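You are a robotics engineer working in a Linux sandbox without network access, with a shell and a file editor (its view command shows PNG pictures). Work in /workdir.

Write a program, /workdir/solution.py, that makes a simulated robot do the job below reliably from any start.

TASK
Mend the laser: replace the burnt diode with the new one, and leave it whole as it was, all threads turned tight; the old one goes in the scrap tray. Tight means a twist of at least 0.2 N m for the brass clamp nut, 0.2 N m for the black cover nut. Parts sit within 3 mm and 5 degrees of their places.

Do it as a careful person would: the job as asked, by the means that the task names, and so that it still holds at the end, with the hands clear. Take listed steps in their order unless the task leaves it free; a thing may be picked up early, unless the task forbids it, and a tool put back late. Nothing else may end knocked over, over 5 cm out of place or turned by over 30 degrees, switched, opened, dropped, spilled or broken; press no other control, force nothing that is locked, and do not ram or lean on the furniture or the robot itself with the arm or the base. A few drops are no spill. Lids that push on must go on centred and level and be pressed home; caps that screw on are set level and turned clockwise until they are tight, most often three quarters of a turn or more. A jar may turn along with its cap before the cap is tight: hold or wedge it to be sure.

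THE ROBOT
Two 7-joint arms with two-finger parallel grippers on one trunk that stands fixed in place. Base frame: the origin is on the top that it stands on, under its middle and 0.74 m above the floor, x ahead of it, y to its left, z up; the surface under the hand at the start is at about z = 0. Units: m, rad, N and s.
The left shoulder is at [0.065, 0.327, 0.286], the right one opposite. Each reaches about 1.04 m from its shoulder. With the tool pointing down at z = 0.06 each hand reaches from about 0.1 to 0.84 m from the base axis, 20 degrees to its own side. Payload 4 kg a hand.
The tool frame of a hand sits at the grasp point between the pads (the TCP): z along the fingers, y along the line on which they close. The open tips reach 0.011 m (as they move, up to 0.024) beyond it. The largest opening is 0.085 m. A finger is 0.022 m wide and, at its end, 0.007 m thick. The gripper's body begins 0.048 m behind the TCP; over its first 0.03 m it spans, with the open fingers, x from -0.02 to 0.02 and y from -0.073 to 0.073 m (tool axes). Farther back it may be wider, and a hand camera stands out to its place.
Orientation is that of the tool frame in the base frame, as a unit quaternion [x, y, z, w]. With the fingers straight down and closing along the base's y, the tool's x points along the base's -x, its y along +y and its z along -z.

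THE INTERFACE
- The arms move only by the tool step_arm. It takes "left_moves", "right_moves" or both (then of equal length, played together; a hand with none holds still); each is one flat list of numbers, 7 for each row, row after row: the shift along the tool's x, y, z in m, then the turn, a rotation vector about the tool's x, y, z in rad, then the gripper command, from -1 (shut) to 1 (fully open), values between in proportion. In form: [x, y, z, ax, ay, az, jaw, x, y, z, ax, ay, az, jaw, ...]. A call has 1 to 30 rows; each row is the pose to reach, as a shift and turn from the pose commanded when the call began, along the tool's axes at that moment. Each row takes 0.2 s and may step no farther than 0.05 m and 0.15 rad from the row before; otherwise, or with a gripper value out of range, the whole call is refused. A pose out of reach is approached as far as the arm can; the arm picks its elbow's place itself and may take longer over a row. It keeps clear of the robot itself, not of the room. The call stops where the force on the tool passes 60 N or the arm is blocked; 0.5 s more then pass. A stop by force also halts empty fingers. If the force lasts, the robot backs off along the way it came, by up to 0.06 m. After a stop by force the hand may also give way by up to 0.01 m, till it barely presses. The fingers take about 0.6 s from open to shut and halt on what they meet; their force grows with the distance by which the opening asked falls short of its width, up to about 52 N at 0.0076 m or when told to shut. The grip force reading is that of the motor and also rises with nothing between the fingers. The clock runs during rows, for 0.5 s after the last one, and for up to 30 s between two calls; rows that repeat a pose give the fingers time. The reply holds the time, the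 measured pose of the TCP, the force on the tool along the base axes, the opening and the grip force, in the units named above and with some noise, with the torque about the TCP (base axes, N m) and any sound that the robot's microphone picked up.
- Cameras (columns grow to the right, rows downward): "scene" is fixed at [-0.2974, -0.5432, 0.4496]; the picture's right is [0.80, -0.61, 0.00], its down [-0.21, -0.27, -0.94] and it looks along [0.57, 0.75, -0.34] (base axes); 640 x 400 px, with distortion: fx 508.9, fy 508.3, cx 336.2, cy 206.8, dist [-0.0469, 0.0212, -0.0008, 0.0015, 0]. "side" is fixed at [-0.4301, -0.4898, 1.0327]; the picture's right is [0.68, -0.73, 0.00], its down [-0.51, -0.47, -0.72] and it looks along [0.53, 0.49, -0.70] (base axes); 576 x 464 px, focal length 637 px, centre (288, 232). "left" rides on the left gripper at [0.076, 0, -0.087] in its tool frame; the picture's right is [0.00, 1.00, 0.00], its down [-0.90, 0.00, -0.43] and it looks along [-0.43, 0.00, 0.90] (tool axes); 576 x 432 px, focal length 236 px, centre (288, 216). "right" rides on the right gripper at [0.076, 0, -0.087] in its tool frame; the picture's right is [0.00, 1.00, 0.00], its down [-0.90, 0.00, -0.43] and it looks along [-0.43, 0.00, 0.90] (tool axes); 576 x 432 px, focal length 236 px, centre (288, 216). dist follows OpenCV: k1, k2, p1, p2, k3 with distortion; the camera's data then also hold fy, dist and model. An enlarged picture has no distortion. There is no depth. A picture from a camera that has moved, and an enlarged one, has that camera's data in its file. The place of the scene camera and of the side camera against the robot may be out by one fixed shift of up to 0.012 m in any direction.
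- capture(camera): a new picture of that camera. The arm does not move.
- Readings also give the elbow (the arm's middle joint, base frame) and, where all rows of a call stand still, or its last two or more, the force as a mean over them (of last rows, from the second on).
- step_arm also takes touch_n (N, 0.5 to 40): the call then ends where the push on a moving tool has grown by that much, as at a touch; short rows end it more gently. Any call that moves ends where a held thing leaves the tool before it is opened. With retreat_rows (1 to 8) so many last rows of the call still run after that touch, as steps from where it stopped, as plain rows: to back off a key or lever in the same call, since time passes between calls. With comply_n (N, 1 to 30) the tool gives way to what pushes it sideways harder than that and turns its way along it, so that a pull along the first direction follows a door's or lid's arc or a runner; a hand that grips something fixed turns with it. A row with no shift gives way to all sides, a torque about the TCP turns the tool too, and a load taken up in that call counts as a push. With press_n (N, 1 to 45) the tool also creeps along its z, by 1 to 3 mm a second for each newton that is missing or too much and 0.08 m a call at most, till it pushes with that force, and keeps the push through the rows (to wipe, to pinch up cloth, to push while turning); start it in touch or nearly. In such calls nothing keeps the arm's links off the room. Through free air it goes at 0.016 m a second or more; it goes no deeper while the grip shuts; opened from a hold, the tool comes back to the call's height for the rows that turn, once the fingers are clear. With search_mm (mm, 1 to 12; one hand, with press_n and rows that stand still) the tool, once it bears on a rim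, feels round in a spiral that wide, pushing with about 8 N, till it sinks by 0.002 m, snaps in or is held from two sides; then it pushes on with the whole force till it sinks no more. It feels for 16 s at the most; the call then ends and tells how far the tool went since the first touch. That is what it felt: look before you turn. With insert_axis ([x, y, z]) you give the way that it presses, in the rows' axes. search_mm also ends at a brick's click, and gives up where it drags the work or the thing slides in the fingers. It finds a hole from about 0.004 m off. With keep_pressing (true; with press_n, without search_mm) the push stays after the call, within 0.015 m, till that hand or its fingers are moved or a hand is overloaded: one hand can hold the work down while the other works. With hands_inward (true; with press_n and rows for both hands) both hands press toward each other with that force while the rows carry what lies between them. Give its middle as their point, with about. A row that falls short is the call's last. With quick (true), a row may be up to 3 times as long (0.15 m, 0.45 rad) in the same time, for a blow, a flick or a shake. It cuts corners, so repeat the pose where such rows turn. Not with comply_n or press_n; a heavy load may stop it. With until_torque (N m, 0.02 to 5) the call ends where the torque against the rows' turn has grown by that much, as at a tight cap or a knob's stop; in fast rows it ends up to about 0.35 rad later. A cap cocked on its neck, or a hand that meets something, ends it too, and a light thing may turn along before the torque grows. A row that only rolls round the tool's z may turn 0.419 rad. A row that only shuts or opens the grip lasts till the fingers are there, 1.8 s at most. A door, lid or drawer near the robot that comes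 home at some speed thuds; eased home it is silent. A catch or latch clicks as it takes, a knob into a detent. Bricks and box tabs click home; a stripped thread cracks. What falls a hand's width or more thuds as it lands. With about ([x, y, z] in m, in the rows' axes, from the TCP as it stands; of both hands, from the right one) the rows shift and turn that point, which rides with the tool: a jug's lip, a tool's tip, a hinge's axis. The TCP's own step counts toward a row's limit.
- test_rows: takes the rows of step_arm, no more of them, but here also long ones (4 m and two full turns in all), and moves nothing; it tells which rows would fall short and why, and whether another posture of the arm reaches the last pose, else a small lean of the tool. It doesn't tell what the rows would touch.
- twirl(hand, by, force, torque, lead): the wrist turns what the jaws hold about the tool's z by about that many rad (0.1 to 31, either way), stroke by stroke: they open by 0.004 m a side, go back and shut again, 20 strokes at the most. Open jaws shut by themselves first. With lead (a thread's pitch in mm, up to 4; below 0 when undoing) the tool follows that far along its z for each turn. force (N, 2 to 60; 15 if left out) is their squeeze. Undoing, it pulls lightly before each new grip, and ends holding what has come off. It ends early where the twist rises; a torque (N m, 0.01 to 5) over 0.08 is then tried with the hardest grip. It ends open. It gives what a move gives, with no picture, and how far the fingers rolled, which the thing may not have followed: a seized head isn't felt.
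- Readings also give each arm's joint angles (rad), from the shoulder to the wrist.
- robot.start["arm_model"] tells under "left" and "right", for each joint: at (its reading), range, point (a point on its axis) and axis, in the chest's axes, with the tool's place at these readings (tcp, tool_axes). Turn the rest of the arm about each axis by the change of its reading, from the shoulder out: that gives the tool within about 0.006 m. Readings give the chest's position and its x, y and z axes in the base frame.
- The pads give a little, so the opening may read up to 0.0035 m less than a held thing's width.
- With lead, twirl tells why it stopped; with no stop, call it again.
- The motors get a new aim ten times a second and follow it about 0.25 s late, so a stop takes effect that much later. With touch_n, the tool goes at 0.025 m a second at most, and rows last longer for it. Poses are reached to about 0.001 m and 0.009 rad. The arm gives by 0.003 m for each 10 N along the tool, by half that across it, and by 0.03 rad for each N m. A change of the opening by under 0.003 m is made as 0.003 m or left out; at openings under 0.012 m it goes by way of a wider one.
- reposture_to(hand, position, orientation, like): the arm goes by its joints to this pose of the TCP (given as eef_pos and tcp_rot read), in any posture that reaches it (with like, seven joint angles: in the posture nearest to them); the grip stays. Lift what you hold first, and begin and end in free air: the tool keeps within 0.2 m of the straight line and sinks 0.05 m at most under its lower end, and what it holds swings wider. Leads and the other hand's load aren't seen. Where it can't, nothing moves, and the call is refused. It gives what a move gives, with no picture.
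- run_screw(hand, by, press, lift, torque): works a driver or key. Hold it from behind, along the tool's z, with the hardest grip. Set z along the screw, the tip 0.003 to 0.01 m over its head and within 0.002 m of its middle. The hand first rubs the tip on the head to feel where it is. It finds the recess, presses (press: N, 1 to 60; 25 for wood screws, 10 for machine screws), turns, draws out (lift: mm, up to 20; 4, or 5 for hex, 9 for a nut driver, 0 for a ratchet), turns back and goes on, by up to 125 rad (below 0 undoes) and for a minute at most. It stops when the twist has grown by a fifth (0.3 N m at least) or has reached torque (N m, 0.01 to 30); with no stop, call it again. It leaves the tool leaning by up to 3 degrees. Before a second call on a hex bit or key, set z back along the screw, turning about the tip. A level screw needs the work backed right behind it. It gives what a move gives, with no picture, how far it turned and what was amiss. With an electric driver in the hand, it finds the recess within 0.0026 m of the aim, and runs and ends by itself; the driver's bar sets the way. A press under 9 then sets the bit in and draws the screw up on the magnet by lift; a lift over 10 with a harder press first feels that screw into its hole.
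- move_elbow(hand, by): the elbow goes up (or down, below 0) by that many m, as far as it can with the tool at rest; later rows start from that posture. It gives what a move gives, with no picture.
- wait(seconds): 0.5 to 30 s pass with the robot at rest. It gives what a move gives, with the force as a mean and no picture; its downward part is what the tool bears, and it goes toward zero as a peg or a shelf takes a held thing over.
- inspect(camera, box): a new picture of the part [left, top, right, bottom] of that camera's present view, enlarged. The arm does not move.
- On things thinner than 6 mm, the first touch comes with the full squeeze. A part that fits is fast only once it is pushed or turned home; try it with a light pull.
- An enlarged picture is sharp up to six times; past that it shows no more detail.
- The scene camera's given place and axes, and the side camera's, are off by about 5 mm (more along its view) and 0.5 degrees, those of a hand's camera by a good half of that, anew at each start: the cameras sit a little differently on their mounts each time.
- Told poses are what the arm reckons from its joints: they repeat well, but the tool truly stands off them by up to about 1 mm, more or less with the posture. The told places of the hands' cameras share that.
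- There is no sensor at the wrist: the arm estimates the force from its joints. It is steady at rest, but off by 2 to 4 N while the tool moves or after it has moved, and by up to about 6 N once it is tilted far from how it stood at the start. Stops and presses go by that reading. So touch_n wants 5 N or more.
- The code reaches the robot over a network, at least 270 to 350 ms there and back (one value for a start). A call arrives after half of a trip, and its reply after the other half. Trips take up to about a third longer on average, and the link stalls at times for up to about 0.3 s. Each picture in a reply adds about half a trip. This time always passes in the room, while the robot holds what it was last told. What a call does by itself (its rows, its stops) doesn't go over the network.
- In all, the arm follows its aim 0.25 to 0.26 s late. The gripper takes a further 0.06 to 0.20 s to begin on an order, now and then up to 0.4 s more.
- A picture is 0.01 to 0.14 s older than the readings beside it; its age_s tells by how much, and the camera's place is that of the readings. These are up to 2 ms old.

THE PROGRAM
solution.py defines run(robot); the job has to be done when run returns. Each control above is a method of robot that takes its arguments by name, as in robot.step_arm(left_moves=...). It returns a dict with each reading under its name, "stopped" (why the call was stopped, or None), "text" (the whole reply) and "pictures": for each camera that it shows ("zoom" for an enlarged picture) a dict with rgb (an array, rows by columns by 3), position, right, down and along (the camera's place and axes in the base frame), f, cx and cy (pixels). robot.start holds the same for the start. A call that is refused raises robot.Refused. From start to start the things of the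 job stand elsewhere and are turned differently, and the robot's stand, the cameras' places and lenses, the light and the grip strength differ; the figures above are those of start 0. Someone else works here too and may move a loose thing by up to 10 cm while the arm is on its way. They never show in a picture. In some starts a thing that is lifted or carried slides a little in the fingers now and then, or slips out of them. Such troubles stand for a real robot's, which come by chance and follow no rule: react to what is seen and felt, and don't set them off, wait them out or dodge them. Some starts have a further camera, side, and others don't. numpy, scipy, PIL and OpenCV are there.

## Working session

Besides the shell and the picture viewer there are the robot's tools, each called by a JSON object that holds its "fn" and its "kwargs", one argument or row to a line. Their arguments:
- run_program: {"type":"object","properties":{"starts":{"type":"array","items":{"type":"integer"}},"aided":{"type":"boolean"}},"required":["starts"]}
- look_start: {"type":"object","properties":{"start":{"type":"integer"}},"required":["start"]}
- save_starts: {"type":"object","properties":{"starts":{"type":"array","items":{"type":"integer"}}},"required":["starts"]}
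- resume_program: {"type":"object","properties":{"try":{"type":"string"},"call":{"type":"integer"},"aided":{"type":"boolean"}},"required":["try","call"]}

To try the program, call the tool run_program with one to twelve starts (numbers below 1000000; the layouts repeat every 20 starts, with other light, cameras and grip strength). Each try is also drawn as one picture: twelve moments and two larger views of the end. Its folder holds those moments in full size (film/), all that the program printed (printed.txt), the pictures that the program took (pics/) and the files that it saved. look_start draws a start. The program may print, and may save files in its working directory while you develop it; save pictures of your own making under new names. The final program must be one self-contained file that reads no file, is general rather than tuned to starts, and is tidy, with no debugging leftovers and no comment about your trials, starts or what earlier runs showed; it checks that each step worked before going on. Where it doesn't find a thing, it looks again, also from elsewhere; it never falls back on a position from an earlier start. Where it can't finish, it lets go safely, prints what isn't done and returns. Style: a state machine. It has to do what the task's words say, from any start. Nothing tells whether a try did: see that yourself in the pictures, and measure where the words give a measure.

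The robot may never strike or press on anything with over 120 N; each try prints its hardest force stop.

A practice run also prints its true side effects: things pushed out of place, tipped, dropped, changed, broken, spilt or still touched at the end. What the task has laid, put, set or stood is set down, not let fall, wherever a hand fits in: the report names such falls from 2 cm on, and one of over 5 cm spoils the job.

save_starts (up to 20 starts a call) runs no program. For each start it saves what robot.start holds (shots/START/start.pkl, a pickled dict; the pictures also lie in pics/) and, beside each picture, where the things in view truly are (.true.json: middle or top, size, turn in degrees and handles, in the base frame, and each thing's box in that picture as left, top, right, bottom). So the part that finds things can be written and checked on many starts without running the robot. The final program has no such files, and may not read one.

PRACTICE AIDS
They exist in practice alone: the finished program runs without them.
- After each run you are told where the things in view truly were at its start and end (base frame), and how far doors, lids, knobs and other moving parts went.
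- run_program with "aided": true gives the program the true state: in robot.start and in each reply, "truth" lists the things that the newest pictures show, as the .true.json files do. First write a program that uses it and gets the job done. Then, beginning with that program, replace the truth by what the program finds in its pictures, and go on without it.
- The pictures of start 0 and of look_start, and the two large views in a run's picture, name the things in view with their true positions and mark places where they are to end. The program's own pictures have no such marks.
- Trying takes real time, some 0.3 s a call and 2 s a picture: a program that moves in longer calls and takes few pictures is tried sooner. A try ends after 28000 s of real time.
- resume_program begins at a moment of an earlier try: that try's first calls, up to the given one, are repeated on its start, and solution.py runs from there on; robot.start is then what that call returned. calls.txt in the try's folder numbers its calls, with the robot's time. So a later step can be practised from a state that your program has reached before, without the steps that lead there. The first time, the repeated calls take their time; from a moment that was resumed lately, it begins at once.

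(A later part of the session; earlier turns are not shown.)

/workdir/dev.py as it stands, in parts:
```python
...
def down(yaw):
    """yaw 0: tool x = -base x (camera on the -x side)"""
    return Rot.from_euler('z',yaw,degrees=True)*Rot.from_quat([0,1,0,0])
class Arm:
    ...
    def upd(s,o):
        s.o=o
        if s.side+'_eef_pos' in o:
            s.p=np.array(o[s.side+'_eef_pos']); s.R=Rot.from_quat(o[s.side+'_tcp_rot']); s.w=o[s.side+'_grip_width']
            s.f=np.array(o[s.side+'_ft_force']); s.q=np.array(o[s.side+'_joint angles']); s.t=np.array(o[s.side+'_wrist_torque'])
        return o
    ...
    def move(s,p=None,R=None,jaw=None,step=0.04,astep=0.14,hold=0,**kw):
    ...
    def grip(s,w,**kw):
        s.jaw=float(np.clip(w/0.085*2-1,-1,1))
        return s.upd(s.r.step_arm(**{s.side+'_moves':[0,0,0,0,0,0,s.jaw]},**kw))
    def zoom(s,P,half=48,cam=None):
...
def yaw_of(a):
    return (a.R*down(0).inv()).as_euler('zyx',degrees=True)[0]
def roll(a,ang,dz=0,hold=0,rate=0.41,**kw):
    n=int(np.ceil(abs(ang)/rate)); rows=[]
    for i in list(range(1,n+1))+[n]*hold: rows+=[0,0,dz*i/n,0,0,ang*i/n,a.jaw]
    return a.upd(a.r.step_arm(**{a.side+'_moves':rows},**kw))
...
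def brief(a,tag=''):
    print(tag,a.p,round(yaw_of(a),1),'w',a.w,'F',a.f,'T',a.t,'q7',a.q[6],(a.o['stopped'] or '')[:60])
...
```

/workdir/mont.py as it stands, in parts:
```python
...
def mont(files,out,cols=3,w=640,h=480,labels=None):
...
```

```bash
cd /workdir; tail -1 runs/016_start0/calls.txt; cat > solution.py <<'EOF'
import sys,time; sys.path.insert(0,'/workdir')
from dev import *
def run(robot):
    a=Arm(robot,'right')
    def tq(n=6):
        v=[a.t[2]]
        for i in range(n-1): a.upd(robot.wait(seconds=0.5)); v.append(a.t[2])
        return f'{np.mean(v):.3f}+-{np.std(v):.3f}'
    def ny():
        o=robot.inspect(camera='right',box=[240,220,336,292])
        return [t['yaw'] for t in o['truth'] if 'nut' in t['name'] and t['centre'][1]<0.1]
    roll(a,-0.7); print('loose',round(yaw_of(a),1),ny(),tq())
    a.grip(0.034); print('open',tq(10)); roll(a,-1.0); a.grip(0);  print('shut',round(yaw_of(a),1),ny(),tq())
    roll(a,0.3)
    for i in range(16):
        roll(a,0.09); print(round(yaw_of(a),1),ny(),tq(),a.w,a.p)
    a.grip(0.034); print('open',tq(10))
    o=a.upd(robot.twirl(hand='right',by=3,force=60,torque=0.5,lead=1)); print(o['text'].split('chest axes')[1][50:]); print(ny())
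EOF
```

```text
85 370.8 s step_arm
```

{"fn": "resume_program", "kwargs": {
  "try": "runs/016_start0",
  "call": 85,
  "aided": true
}}

```text
start 0: the program ran to its end; ended at 575 s after 150 calls; force stops 0; side effects: none; picture: runs/017_start0/film.png
truly, at the start (base frame, m): diode middle [0.314, -0.091, 0.008], turned -100.0 degrees; red laser cover middle [0.21, 0.12, 0.07], turned -90.0 degrees; black cover nut middle [0.21, 0.188, 0.11], turned -90.0 degrees; black cover nut middle [0.21, 0.052, 0.11], turned -90.0 degrees; scrap tray top [0.14, -0.095, 0.004], turned 117.0 degrees; laser leaflet middle [0.481, 0.195, 0.133], turned -95.0 degrees; diode keeper middle [0.346, -0.158, 0.01], turned -57.0 degrees; scrap tray middle [0.14, -0.095, 0.013], turned -63.0 degrees
truly, at the end (base frame, m): diode middle [0.314, -0.091, 0.008], turned -100.0 degrees; red laser cover middle [0.21, 0.12, 0.07], turned -90.0 degrees; black cover nut middle [0.21, 0.188, 0.11], turned -90.0 degrees; black cover nut middle [0.21, 0.052, 0.11], turned -79.0 degrees; scrap tray top [0.14, -0.095, 0.004], turned 117.0 degrees; scrap tray middle [0.14, -0.095, 0.013], turned -63.0 degrees; diode keeper middle [0.346, -0.158, 0.01], turned -57.0 degrees; laser leaflet middle [0.481, 0.195, 0.133], turned -95.0 degrees
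loose -146.2 [-15.0] -0.077+-0.005
open 0.055+-0.005
shut -88.9 [-14.0] -0.125+-0.005
-111.2 [-37.0] 0.020+-0.032 0.0252 [0.2099 0.0516 0.1317]
-116.7 [-42.0] 0.055+-0.027 0.0252 [0.2098 0.0517 0.1317]
-121.2 [-47.0] 0.050+-0.060 0.0252 [0.2098 0.0517 0.1317]
-126.4 [-52.0] -0.013+-0.076 0.0252 [0.2099 0.0518 0.1317]
-131.6 [-56.0] -0.010+-0.096 0.0252 [0.2099 0.0518 0.1317]
-136.6 [-61.0] 0.165+-0.095 0.0252 [0.2099 0.0518 0.1317]
-141.5 [-65.0] 0.245+-0.098 0.0252 [0.21   0.0519 0.1317]
-146.8 [-69.0] 0.383+-0.128 0.0252 [0.2103 0.0521 0.1317]
-151.8 [-73.0] 0.183+-0.081 0.0255 [0.2106 0.0521 0.132 ]
-157.0 [-76.0] 0.317+-0.140 0.0255 [0.2108 0.0522 0.1318]
-162.4 [-76.0] 0.220+-0.130 0.0261 [0.2103 0.052  0.1317]
-167.7 [-77.0] -0.013+-0.124 0.0261 [0.2109 0.0521 0.1316]
-173.1 [-77.0] 0.005+-0.149 0.0255 [0.2103 0.0519 0.1316]
-178.2 [-76.0] -0.052+-0.123 0.0252 [0.2112 0.0521 0.1315]
177.0 [-76.0] 0.115+-0.108 0.0252 [0.2109 0.0521 0.1314]
172.1 [-77.0] 0.188+-0.132 0.0255 [0.2111 0.052  0.1312]
open -0.154+-0.005
0]]
fingers rolled: 3.002
strokes: 3
[-79.0]
```

```bash
cd /workdir; tail -1 runs/017_start0/calls.txt; cat > solution.py <<'EOF'
import sys,time; sys.path.insert(0,'/workdir')
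from dev import *
def run(robot):
    a=Arm(robot,'right')
    def ny():
        o=robot.inspect(camera='right',box=[240,220,336,292])
        return [t['yaw'] for t in o['truth'] if 'nut' in t['name'] and t['centre'][1]<0.1]
    def series(n,st):
        v=[];w=[]
        for i in range(n): roll(a,st); v.append(a.t[2]); w.append(a.w)
        print(np.round(v,2),'mean %.3f'%np.mean(v),ny())
    brief(a)
    a.grip(0.034); series(16,0.035); roll(a,-0.56); a.grip(0)
    series(30,0.035)
    for th in (0.4,0.5,0.6,0.8):
        a.grip(0.034); roll(a,-1.0); a.grip(0); y=yaw_of(a)
        roll(a,1.0,rate=0.05,until_torque=th); print(th,round(y-yaw_of(a),1),a.t[2],bool(a.o['stopped']),ny())
    a.grip(0.034); roll(a,0.2); a.grip(0)
    series(16,-0.035)
    roll(a,-0.6); print(ny()); a.grip(0.034)
    o=a.upd(robot.twirl(hand='right',by=4,force=30,torque=0.3,lead=1)); print(o['text'].split('chest axes')[1][50:]); print(ny())
EOF
```

```text
235 574.2 s inspect
```

{"fn": "resume_program", "kwargs": {
  "try": "runs/016_start0",
  "call": 85,
  "aided": true
}}

```text
start 0: the program ran to its end; ended at 507 s after 96 calls; force stops 0; side effects: none; picture: runs/018_start0/film.png
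truly, at the start (base frame, m): diode middle [0.314, -0.091, 0.008], turned -100.0 degrees; red laser cover middle [0.21, 0.12, 0.07], turned -90.0 degrees; black cover nut middle [0.21, 0.188, 0.11], turned -90.0 degrees; black cover nut middle [0.21, 0.052, 0.11], turned -90.0 degrees; scrap tray top [0.14, -0.095, 0.004], turned 117.0 degrees; laser leaflet middle [0.481, 0.195, 0.133], turned -95.0 degrees; diode keeper middle [0.346, -0.158, 0.01], turned -57.0 degrees; scrap tray middle [0.14, -0.095, 0.013], turned -63.0 degrees
truly, at the end (base frame, m): diode middle [0.314, -0.091, 0.008], turned -100.0 degrees; red laser cover middle [0.21, 0.12, 0.07], turned -90.0 degrees; black cover nut middle [0.21, 0.188, 0.11], turned -90.0 degrees; black cover nut middle [0.21, 0.052, 0.11], turned -58.0 degrees; scrap tray top [0.14, -0.095, 0.004], turned 117.0 degrees; scrap tray middle [0.14, -0.095, 0.013], turned -63.0 degrees; diode keeper middle [0.346, -0.158, 0.01], turned -57.0 degrees; laser leaflet middle [0.481, 0.195, 0.133], turned -95.0 degrees
 [0.211  0.052  0.1321] 173.1 w 0.0255 F [-1.   1.7  1.3] T [-0.25 -0.1  -0.19] q7 -0.764 
[-0.07 -0.01  0.01  0.06 -0.04 -0.04  0.05 -0.08  0.   -0.05 -0.02 -0.07 -0.03  0.    0.07  0.  ] mean -0.014 [-56.0]
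[ 0.    0.2   0.29  0.3   0.5   0.37  0.45  0.37  0.49  0.43  0.49  0.43  0.46  0.6   0.45  0.4   0.37  0.21  0.22  0.31  0.14  0.16  0.04  0.09
 -0.09  0.1   0.26  0.34  0.32  0.35] mean 0.302 [-77.0]
0.4 25.9 -0.05 True [-77.0]
0.5 -303.2 0.06 False [-79.0]
0.6 -302.7 0.25 False [-80.0]
0.8 -302.9 0.27 False [-82.0]
[ 0.03 -0.09  0.09 -0.03 -0.15 -0.4  -0.35 -0.44 -0.53 -0.56 -0.38 -0.28 -0.46 -0.26 -0.36 -0.28] mean -0.278 [-66.0]
[-32.0]
0]]
fingers rolled: 0.471
strokes: 2
stopped: the twist at the wrist rose to the torque asked for
[-58.0]
```

```bash
cd /workdir; cat > solution.py <<'EOF'
import sys,time; sys.path.insert(0,'/workdir')
from dev import *
def run(robot):
    L=[t for t in robot.start['truth'] if t['name']=='red laser cover'][0]['centre']; L=np.array(L[:2]+[0])
    l=Arm(robot,'left'); l.move([0.35,0.56,0.38],down(0))
    a=Arm(robot,'right')
    out=[]
    def keep(o,tag): out.append(dict(tag=tag,pic=list(o['pictures'].values())[0],p=a.p,q=a.R.as_quat(),w=a.w,truth=o['truth']))
    a.move([0.42,-0.2,0.36],down(0)); keep(robot.capture(camera='right'),'B')
    a.move([0.24,0.06,0.36],down(0)); keep(robot.capture(camera='right'),'A')
    a.move(L+[0.03,0,0.22],down(0)); keep(a.zoom(L+[0,0,0.103],150),'c0')
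    a.move(L+[0,-0.02,0.17],down(-90)); keep(a.zoom(L+[0,0.01,0.103],200),'c1')
    a.move(L+[-0.03,0,0.22],down(-179)); keep(a.zoom(L+[0,0,0.103],150),'c2')
    a.move(L+[0.0,0.0,0.34],down(-179)); keep(robot.capture(camera='right'),'c3')
    pickle.dump(out,open('views.pkl','wb'))
    for s in (1,-1):
        a.move(L+[0,s*0.068,0.2],down(-100))
        for sg in (1,-1):
            rows=[0,0,0.072,0,0,0,-0.2]
            for i in range(1,17): rows+=[0,0,0.072,0,0,sg*i*0.2,-0.2]
            print(s,sg,robot.test_rows(right_moves=rows)['text'][:400])
EOF
```

```text
(no output)
```

{"fn": "run_program", "kwargs": {
  "starts": [3,6,16],
  "aided": true
}}

```text
start 3: the program ran to its end; ended at 27 s after 19 calls; force stops 0; side effects: none; picture: runs/019_start3/film.png
truly, at the start (base frame, m): diode middle [0.147, -0.071, 0.008], turned 54.0 degrees; red laser cover middle [0.16, 0.17, 0.07], turned -90.0 degrees; black cover nut middle [0.16, 0.238, 0.11], turned -90.0 degrees; black cover nut middle [0.16, 0.102, 0.11], turned -90.0 degrees; scrap tray top [0.035, -0.196, 0.004], turned 121.0 degrees; laser leaflet middle [0.367, 0.288, 0.133], turned -90.0 degrees; diode keeper middle [0.25, -0.065, 0.01], turned -90.0 degrees
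truly, at the end (base frame, m): diode middle [0.147, -0.071, 0.008], turned 54.0 degrees; red laser cover middle [0.16, 0.17, 0.07], turned -90.0 degrees; black cover nut middle [0.16, 0.238, 0.11], turned -90.0 degrees; black cover nut middle [0.16, 0.102, 0.11], turned -90.0 degrees; scrap tray top [0.035, -0.196, 0.004], turned 121.0 degrees; diode keeper middle [0.25, -0.065, 0.01], turned -90.0 degrees; laser leaflet middle [0.367, 0.288, 0.133], turned -90.0 degrees; scrap tray middle [0.035, -0.196, 0.013], turned -59.0 degrees
1 1 right hand would fall short: row 14, 15, 16, 17 (row 14: the arm would meet the other arm; short by 0.0 m and 0.07 rad; another posture of the arm reaches the last pose)
1 -1 right hand would fall short: row 6, 7, 8, 9, 10, 11, 12, 13, 14, 15, 16, 17 (row 6: the arm would meet the other arm; short by 0.0 m and 0.087 rad; another posture of the arm reaches the last pose)
-1 1 every row is in reach
-1 -1 every row is in reach

start 6: the program ran to its end; ended at 27 s after 19 calls; force stops 0; side effects: none; picture: runs/019_start6/film.png
truly, at the start (base frame, m): diode middle [0.065, 0.146, 0.008], turned -81.0 degrees; red laser cover middle [0.16, 0.12, 0.07], turned -90.0 degrees; black cover nut middle [0.16, 0.188, 0.11], turned -90.0 degrees; black cover nut middle [0.16, 0.052, 0.11], turned -90.0 degrees; scrap tray top [0.085, -0.163, 0.004], turned 100.0 degrees; laser leaflet middle [0.435, 0.177, 0.133], turned -86.0 degrees; diode keeper middle [0.25, -0.115, 0.01], turned -90.0 degrees
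truly, at the end (base frame, m): diode middle [0.065, 0.146, 0.008], turned -81.0 degrees; red laser cover middle [0.16, 0.12, 0.07], turned -90.0 degrees; black cover nut middle [0.16, 0.188, 0.11], turned -90.0 degrees; black cover nut middle [0.16, 0.052, 0.11], turned -90.0 degrees; scrap tray top [0.085, -0.163, 0.004], turned 100.0 degrees; diode keeper middle [0.25, -0.115, 0.01], turned -90.0 degrees; scrap tray middle [0.085, -0.163, 0.013], turned -80.0 degrees; laser leaflet middle [0.435, 0.177, 0.133], turned -86.0 degrees
1 1 every row is in reach
1 -1 every row is in reach
-1 1 every row is in reach
-1 -1 every row is in reach

start 16: the program ran to its end; ended at 29 s after 19 calls; force stops 0; side effects: none; picture: runs/019_start16/film.png
truly, at the start (base frame, m): diode middle [0.421, -0.012, 0.008], turned 121.0 degrees; red laser cover middle [0.31, 0.07, 0.07], turned -90.0 degrees; black cover nut middle [0.31, 0.138, 0.11], turned -90.0 degrees; black cover nut middle [0.31, 0.002, 0.11], turned -90.0 degrees; scrap tray top [0.177, -0.185, 0.004], turned 77.0 degrees; laser leaflet middle [0.601, 0.003, 0.133], turned -90.0 degrees; diode keeper middle [0.4, -0.165, 0.01], turned -90.0 degrees; scrap tray middle [0.177, -0.185, 0.013], turned -103.0 degrees
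truly, at the end (base frame, m): diode middle [0.421, -0.012, 0.008], turned 121.0 degrees; red laser cover middle [0.31, 0.07, 0.07], turned -90.0 degrees; black cover nut middle [0.31, 0.138, 0.11], turned -90.0 degrees; black cover nut middle [0.31, 0.002, 0.11], turned -90.0 degrees; scrap tray top [0.177, -0.185, 0.004], turned 77.0 degrees; diode keeper middle [0.4, -0.165, 0.01], turned -90.0 degrees; scrap tray middle [0.177, -0.185, 0.013], turned -103.0 degrees; laser leaflet middle [0.601, 0.003, 0.133], turned -90.0 degrees
1 1 every row is in reach
1 -1 every row is in reach
-1 1 every row is in reach
-1 -1 every row is in reach
```

```bash
cd /workdir; ls runs | tail -3
```

```text
019_start16
019_start3
019_start6
```

```bash
cd /workdir && ls && cat dev.py && cat solution.py && cat mont.py && ls runs | tail -8
```

```text
__pycache__
dev.py
last.sh
mont.py
pics
runs
shots
solution.py
start0
v
import numpy as np, json, pickle, cv2
from scipy.spatial.transform import Rotation as Rot
np.set_printoptions(precision=4,suppress=True,linewidth=150)
def down(yaw):
    """yaw 0: tool x = -base x (camera on the -x side)"""
    return Rot.from_euler('z',yaw,degrees=True)*Rot.from_quat([0,1,0,0])
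class Arm:
    def __init__(s,robot,side):
        s.r=robot; s.side=side; s.upd(robot.start if side+'_eef_pos' in robot.start else robot.wait(seconds=0.5)); s.jaw=1.0
        if s.w<0.08: s.jaw=-1 if s.o[side+'_grasp_force']>10 else s.w/0.085*2-1
    def upd(s,o):
        s.o=o
        if s.side+'_eef_pos' in o:
            s.p=np.array(o[s.side+'_eef_pos']); s.R=Rot.from_quat(o[s.side+'_tcp_rot']); s.w=o[s.side+'_grip_width']
            s.f=np.array(o[s.side+'_ft_force']); s.q=np.array(o[s.side+'_joint angles']); s.t=np.array(o[s.side+'_wrist_torque'])
        return o
    def show(s,tag=''):
        o=s.o
        e=(s.R*down(0).inv()).as_euler('zyx',degrees=True)
        print(tag,'t',o.get('time_s'),'p',s.p,'ypr',e.round(2),'w',s.w,'gf',o.get(s.side+'_grasp_force'),'F',s.f,'T',s.t,'q',s.q,'stop',o.get('stopped'),list(o.get('pictures',{})))
    def move(s,p=None,R=None,jaw=None,step=0.04,astep=0.14,hold=0,**kw):
        p=s.p if p is None else np.array(p,float); R=s.R if R is None else R
        if jaw is not None: s.jaw=jaw
        d=s.R.inv().apply(p-s.p); a=(s.R.inv()*R).as_rotvec()
        n=int(max(1,np.ceil(np.linalg.norm(d)/step),np.ceil(np.linalg.norm(a)/astep)))
        if n+hold>30:
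            s.move(s.p+(p-s.p)/2,s.R*Rot.from_rotvec(a/2),step=step,astep=astep,**kw)
            if s.o['stopped']: return s.o
            return s.move(p,R,step=step,astep=astep,hold=hold,**kw)
        rows=[]
        for i in list(range(1,n+1))+[n]*hold: rows+=list(d*i/n)+list(a*i/n)+[s.jaw]
        return s.upd(s.r.step_arm(**{s.side+'_moves':[float(x) for x in rows]},**kw))
    def grip(s,w,**kw):
        s.jaw=float(np.clip(w/0.085*2-1,-1,1))
        return s.upd(s.r.step_arm(**{s.side+'_moves':[0,0,0,0,0,0,s.jaw]},**kw))
    def zoom(s,P,half=48,cam=None):
        cam=cam or s.side
        if cam==s.side:
            c=s.R.inv().apply(np.array(P)-s.p)-np.array([0.076,0,-0.087])
            z=c@[-0.43,0,0.903]; u=288+236.3*c[1]/z; v=216+236.3*(c@[-0.903,0,-0.43])/z
            W,H=576,432
        else:
            k=s.r.start.get('pictures',{}).get(cam) or s.r.capture(camera=cam)['pictures'][cam]; c=np.array(P)-k['position']; z=c@k['along']; u=k['cx']+k['f']*(c@k['right'])/z; v=k['cy']+k['f']*(c@k['down'])/z
            H,W=k['rgb'].shape[:2]
        hh=half*H/W
        u=np.clip(u,half,W-half); v=np.clip(v,hh,H-hh)
        return s.r.inspect(camera=cam,box=[int(u-half),int(v-hh),int(u+half),int(v+hh)])
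def truth(o,names=None):
    for t in o.get('truth',[]):
        if names is None or any(n in t['name'] for n in names): print('    ',t)
def yaw_of(a):
    return (a.R*down(0).inv()).as_euler('zyx',degrees=True)[0]
def roll(a,ang,dz=0,hold=0,rate=0.41,**kw):
    n=int(np.ceil(abs(ang)/rate)); rows=[]
    for i in list(range(1,n+1))+[n]*hold: rows+=[0,0,dz*i/n,0,0,ang*i/n,a.jaw]
    return a.upd(a.r.step_arm(**{a.side+'_moves':rows},**kw))
def setdown(a,xy,z,R,w):
    a.move([xy[0],xy[1],a.p[2]],R); a.move([xy[0],xy[1],z+0.012],R); 
    a.move([xy[0],xy[1],z-0.004],R,touch_n=5,step=0.004); a.show('down')
    a.grip(w); a.show('open')
def brief(a,tag=''):
    print(tag,a.p,round(yaw_of(a),1),'w',a.w,'F',a.f,'T',a.t,'q7',a.q[6],(a.o['stopped'] or '')[:60])
def lean(yaw,th): return down(yaw)*Rot.from_euler('y',th,degrees=True)
import sys,time; sys.path.insert(0,'/workdir')
from dev import *
def run(robot):
    L=[t for t in robot.start['truth'] if t['name']=='red laser cover'][0]['centre']; L=np.array(L[:2]+[0])
    l=Arm(robot,'left'); l.move([0.35,0.56,0.38],down(0))
    a=Arm(robot,'right')
    out=[]
    def keep(o,tag): out.append(dict(tag=tag,pic=list(o['pictures'].values())[0],p=a.p,q=a.R.as_quat(),w=a.w,truth=o['truth']))
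    a.move([0.42,-0.2,0.36],down(0)); keep(robot.capture(camera='right'),'B')
    a.move([0.24,0.06,0.36],down(0)); keep(robot.capture(camera='right'),'A')
    a.move(L+[0.03,0,0.22],down(0)); keep(a.zoom(L+[0,0,0.103],150),'c0')
    a.move(L+[0,-0.02,0.17],down(-90)); keep(a.zoom(L+[0,0.01,0.103],200),'c1')
    a.move(L+[-0.03,0,0.22],down(-179)); keep(a.zoom(L+[0,0,0.103],150),'c2')
    a.move(L+[0.0,0.0,0.34],down(-179)); keep(robot.capture(camera='right'),'c3')
    pickle.dump(out,open('views.pkl','wb'))
    for s in (1,-1):
        a.move(L+[0,s*0.068,0.2],down(-100))
        for sg in (1,-1):
            rows=[0,0,0.072,0,0,0,-0.2]
            for i in range(1,17): rows+=[0,0,0.072,0,0,sg*i*0.2,-0.2]
            print(s,sg,robot.test_rows(right_moves=rows)['text'][:400])
import sys,cv2,numpy as np
def mont(files,out,cols=3,w=640,h=480,labels=None):
    ims=[]
    for i,f in enumerate(files):
        im=cv2.imread(f) if isinstance(f,str) else f
        s=min(w/im.shape[1],h/im.shape[0]); im=cv2.resize(im,None,fx=s,fy=s,interpolation=cv2.INTER_AREA if s<1 else cv2.INTER_CUBIC)
        c=np.zeros((h,w,3),np.uint8); c[:im.shape[0],:im.shape[1]]=im[:h,:w]
        lab=labels[i] if labels else (f.split('/')[-1] if isinstance(f,str) else str(i))
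        cv2.putText(c,lab,(4,16),0,0.5,(0,255,255),1); ims.append(c)
    while len(ims)%cols: ims.append(np.zeros((h,w,3),np.uint8))
    cv2.imwrite(out,np.vstack([np.hstack(ims[i:i+cols]) for i in range(0,len(ims),cols)]),[cv2.IMWRITE_JPEG_QUALITY,92])
if __name__=='__main__':
    a=sys.argv
    mont(a[5:],a[1],int(a[2]),int(a[3]),int(a[4]))
014_start0
015_start0
016_start0
017_start0
018_start0
019_start16
019_start3
019_start6
```

View /workdir/start0/pics/000_scene.png

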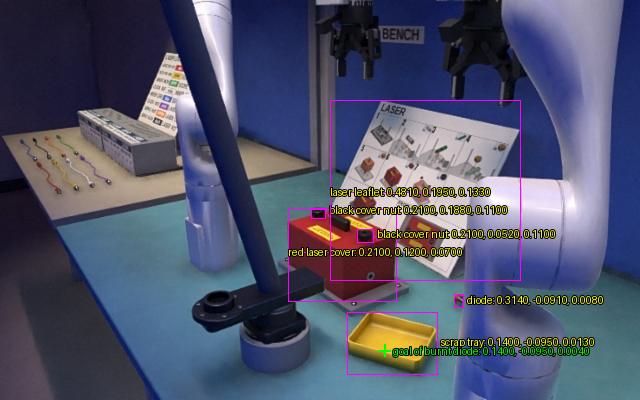

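```bash
cd /workdir && cat > v/show_views.py <<'E'
import sys,pickle,cv2
sys.path.insert(0,'/workdir')
from mont import mont
ims=[];labs=[]
for d in sys.argv[2:]:
    V=pickle.load(open(d+'/views.pkl','rb'))
    for v in V:
        ims.append(cv2.cvtColor(v['pic']['rgb'],cv2.COLOR_RGB2BGR)); labs.append(d[-7:]+v['tag']+str(v['pic']['rgb'].shape))
mont(ims,sys.argv[1],3,576,432,labs)
E
python3 v/show_views.py v/a.jpg runs/019_start3; python3 v/show_views.py v/b.jpg runs/019_start16; cat runs/019_start3/printed.txt | cut -c1-300
```

```text
1 1 right hand would fall short: row 14, 15, 16, 17 (row 14: the arm would meet the other arm; short by 0.0 m and 0.07 rad; another posture of the arm reaches the last pose)
1 -1 right hand would fall short: row 6, 7, 8, 9, 10, 11, 12, 13, 14, 15, 16, 17 (row 6: the arm would meet the other arm; short by 0.0 m and 0.087 rad; another posture of the arm reaches the last pose)
-1 1 every row is in reach
-1 -1 every row is in reach
```

View /workdir/v/a.jpg

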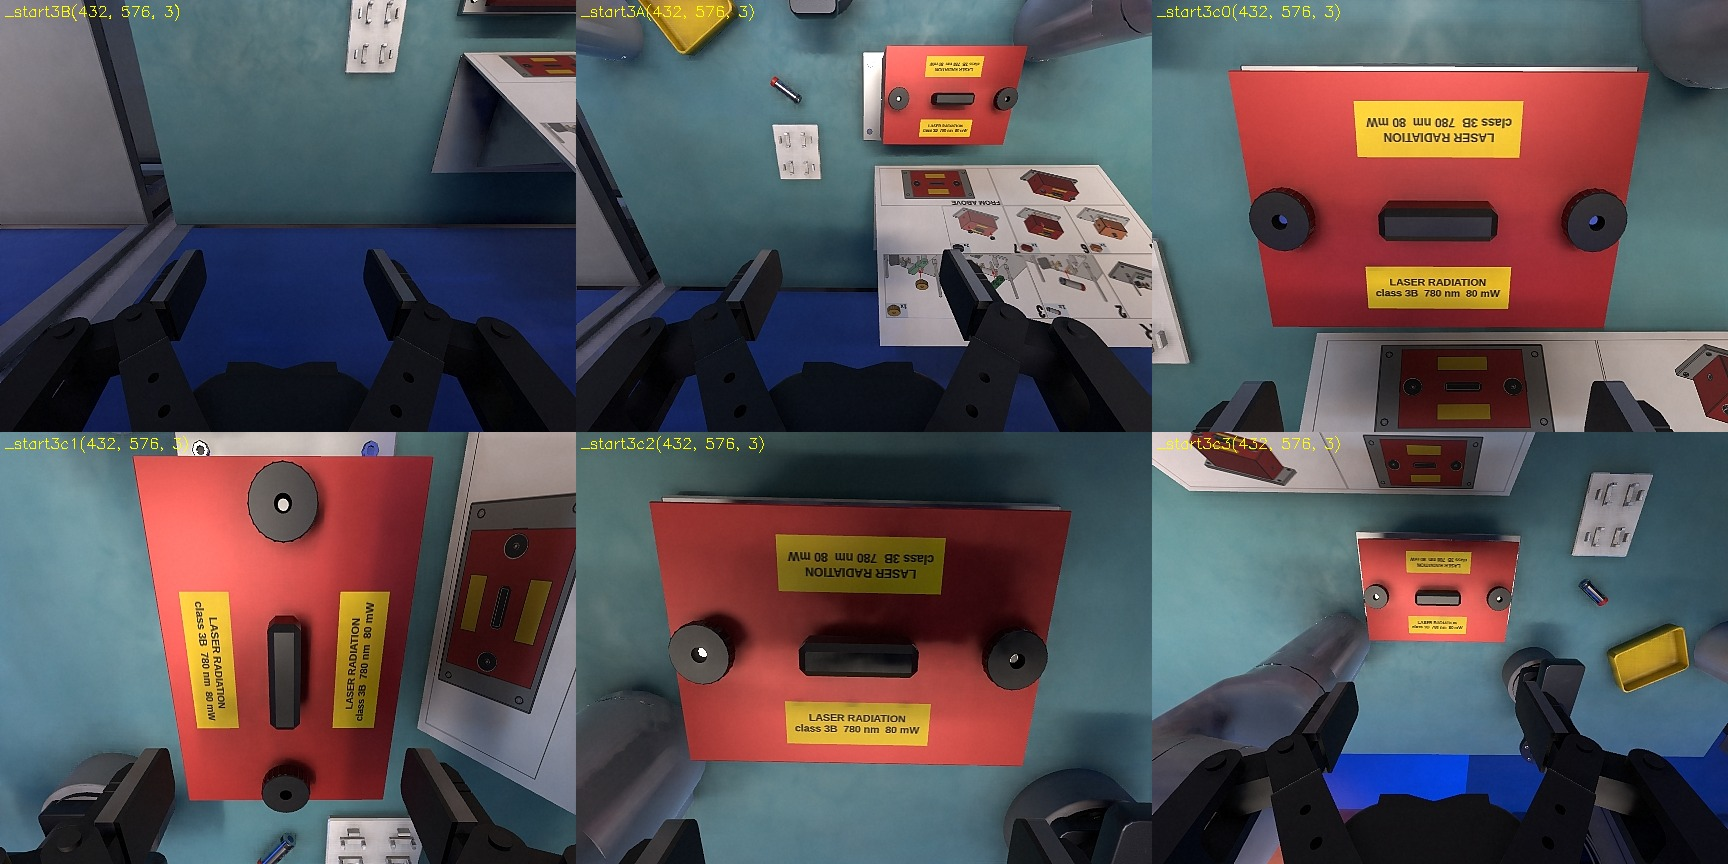

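View /workdir/v/b.jpg

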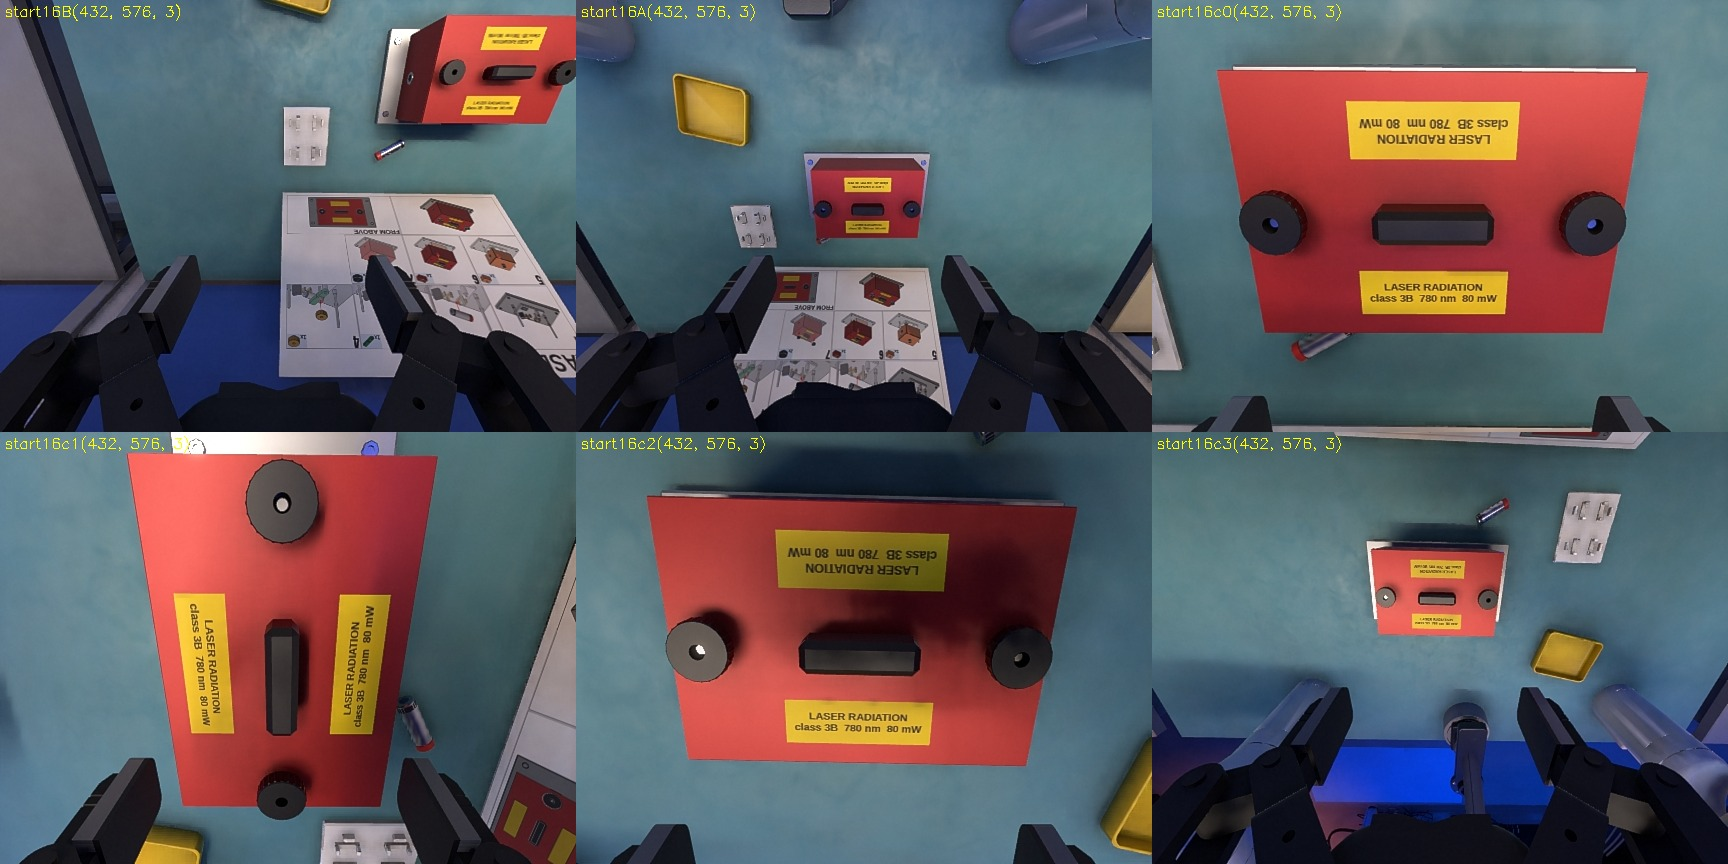

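```bash
cd /workdir && for d in 004 007 008 010 011 012; do echo $d: $(ls runs/${d}_start0/pics/*.png | xargs -n1 basename); done; cat runs/010_start0/pics/$(ls runs/010_start0/pics | grep json | tail -1); echo; python3 - <<'E'
import pickle
for s in (0,3,6,16):
    S=pickle.load(open(f'shots/{s}/start.pkl','rb'))
    p=S['pictures']['right']; print(s,p['f'],p['cx'],p['cy'],p['rgb'].shape, list(p.keys()), list(S['pictures']))
E
```

```text
004: 000_left.png 000_right.png 000_scene.png 000_side.png 004_zoom.png 007_zoom.png 010_zoom.png 013_zoom.png 016_zoom.png 018_zoom.png 019_zoom.png 020_zoom.png
007: 113_right.png 115_right.png 116_side.png 117_zoom.png
008: 119_zoom.png 135_right.png 136_zoom.png 138_zoom.png 140_zoom.png 141_side.png 142_zoom.png 143_scene.png 144_zoom.png
010: 120_zoom.png 147_side.png 148_zoom.png 149_scene.png 150_zoom.png 211_zoom.png 220_zoom.png 222_zoom.png 223_scene.png 224_zoom.png
011: 225_zoom.png 230_scene.png 231_zoom.png 233_zoom.png 242_zoom.png 246_scene.png 247_zoom.png 250_zoom.png 254_zoom.png 255_scene.png 256_zoom.png 257_side.png 258_zoom.png 260_zoom.png
012: 263_zoom.png 268_scene.png 269_zoom.png 271_zoom.png 274_scene.png 275_zoom.png 277_zoom.png 284_side.png 288_zoom.png 291_zoom.png 296_zoom.png 300_zoom.png
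{"position": [-0.2974, -0.5432, 0.4496], "right": [0.7955, -0.606, 0.0], "down": [-0.2083, -0.2734, -0.9391], "along": [0.5691, 0.747, -0.3437], "f": 3046.5, "cx": 339.3, "cy": -79.1, "age_s": 0.102}
0 236.3 288.0 216.0 (432, 576, 3) ['position', 'right', 'down', 'along', 'f', 'cx', 'cy', 'age_s', 'rgb'] ['scene', 'right', 'left', 'side']
3 236.3 288.0 216.0 (432, 576, 3) ['position', 'right', 'down', 'along', 'f', 'cx', 'cy', 'age_s', 'rgb'] ['scene', 'right', 'left', 'side']
6 236.3 288.0 216.0 (432, 576, 3) ['position', 'right', 'down', 'along', 'f', 'cx', 'cy', 'age_s', 'rgb'] ['scene', 'right', 'left', 'side']
16 236.3 288.0 216.0 (432, 576, 3) ['position', 'right', 'down', 'along', 'f', 'cx', 'cy', 'age_s', 'rgb'] ['scene', 'right', 'left', 'side']
```

```bash
cd /workdir && python3 mont.py v/a.jpg 4 440 330 runs/004_start0/pics/0{04,10,13,16}_zoom.png runs/008_start0/pics/1{19,36,38,40}_zoom.png runs/010_start0/pics/2{11,20,22}_zoom.png runs/011_start0/pics/2{25,33,42,50,54}_zoom.png runs/012_start0/pics/2{63,71,77,88}_zoom.png
```

```text
(no output)
```

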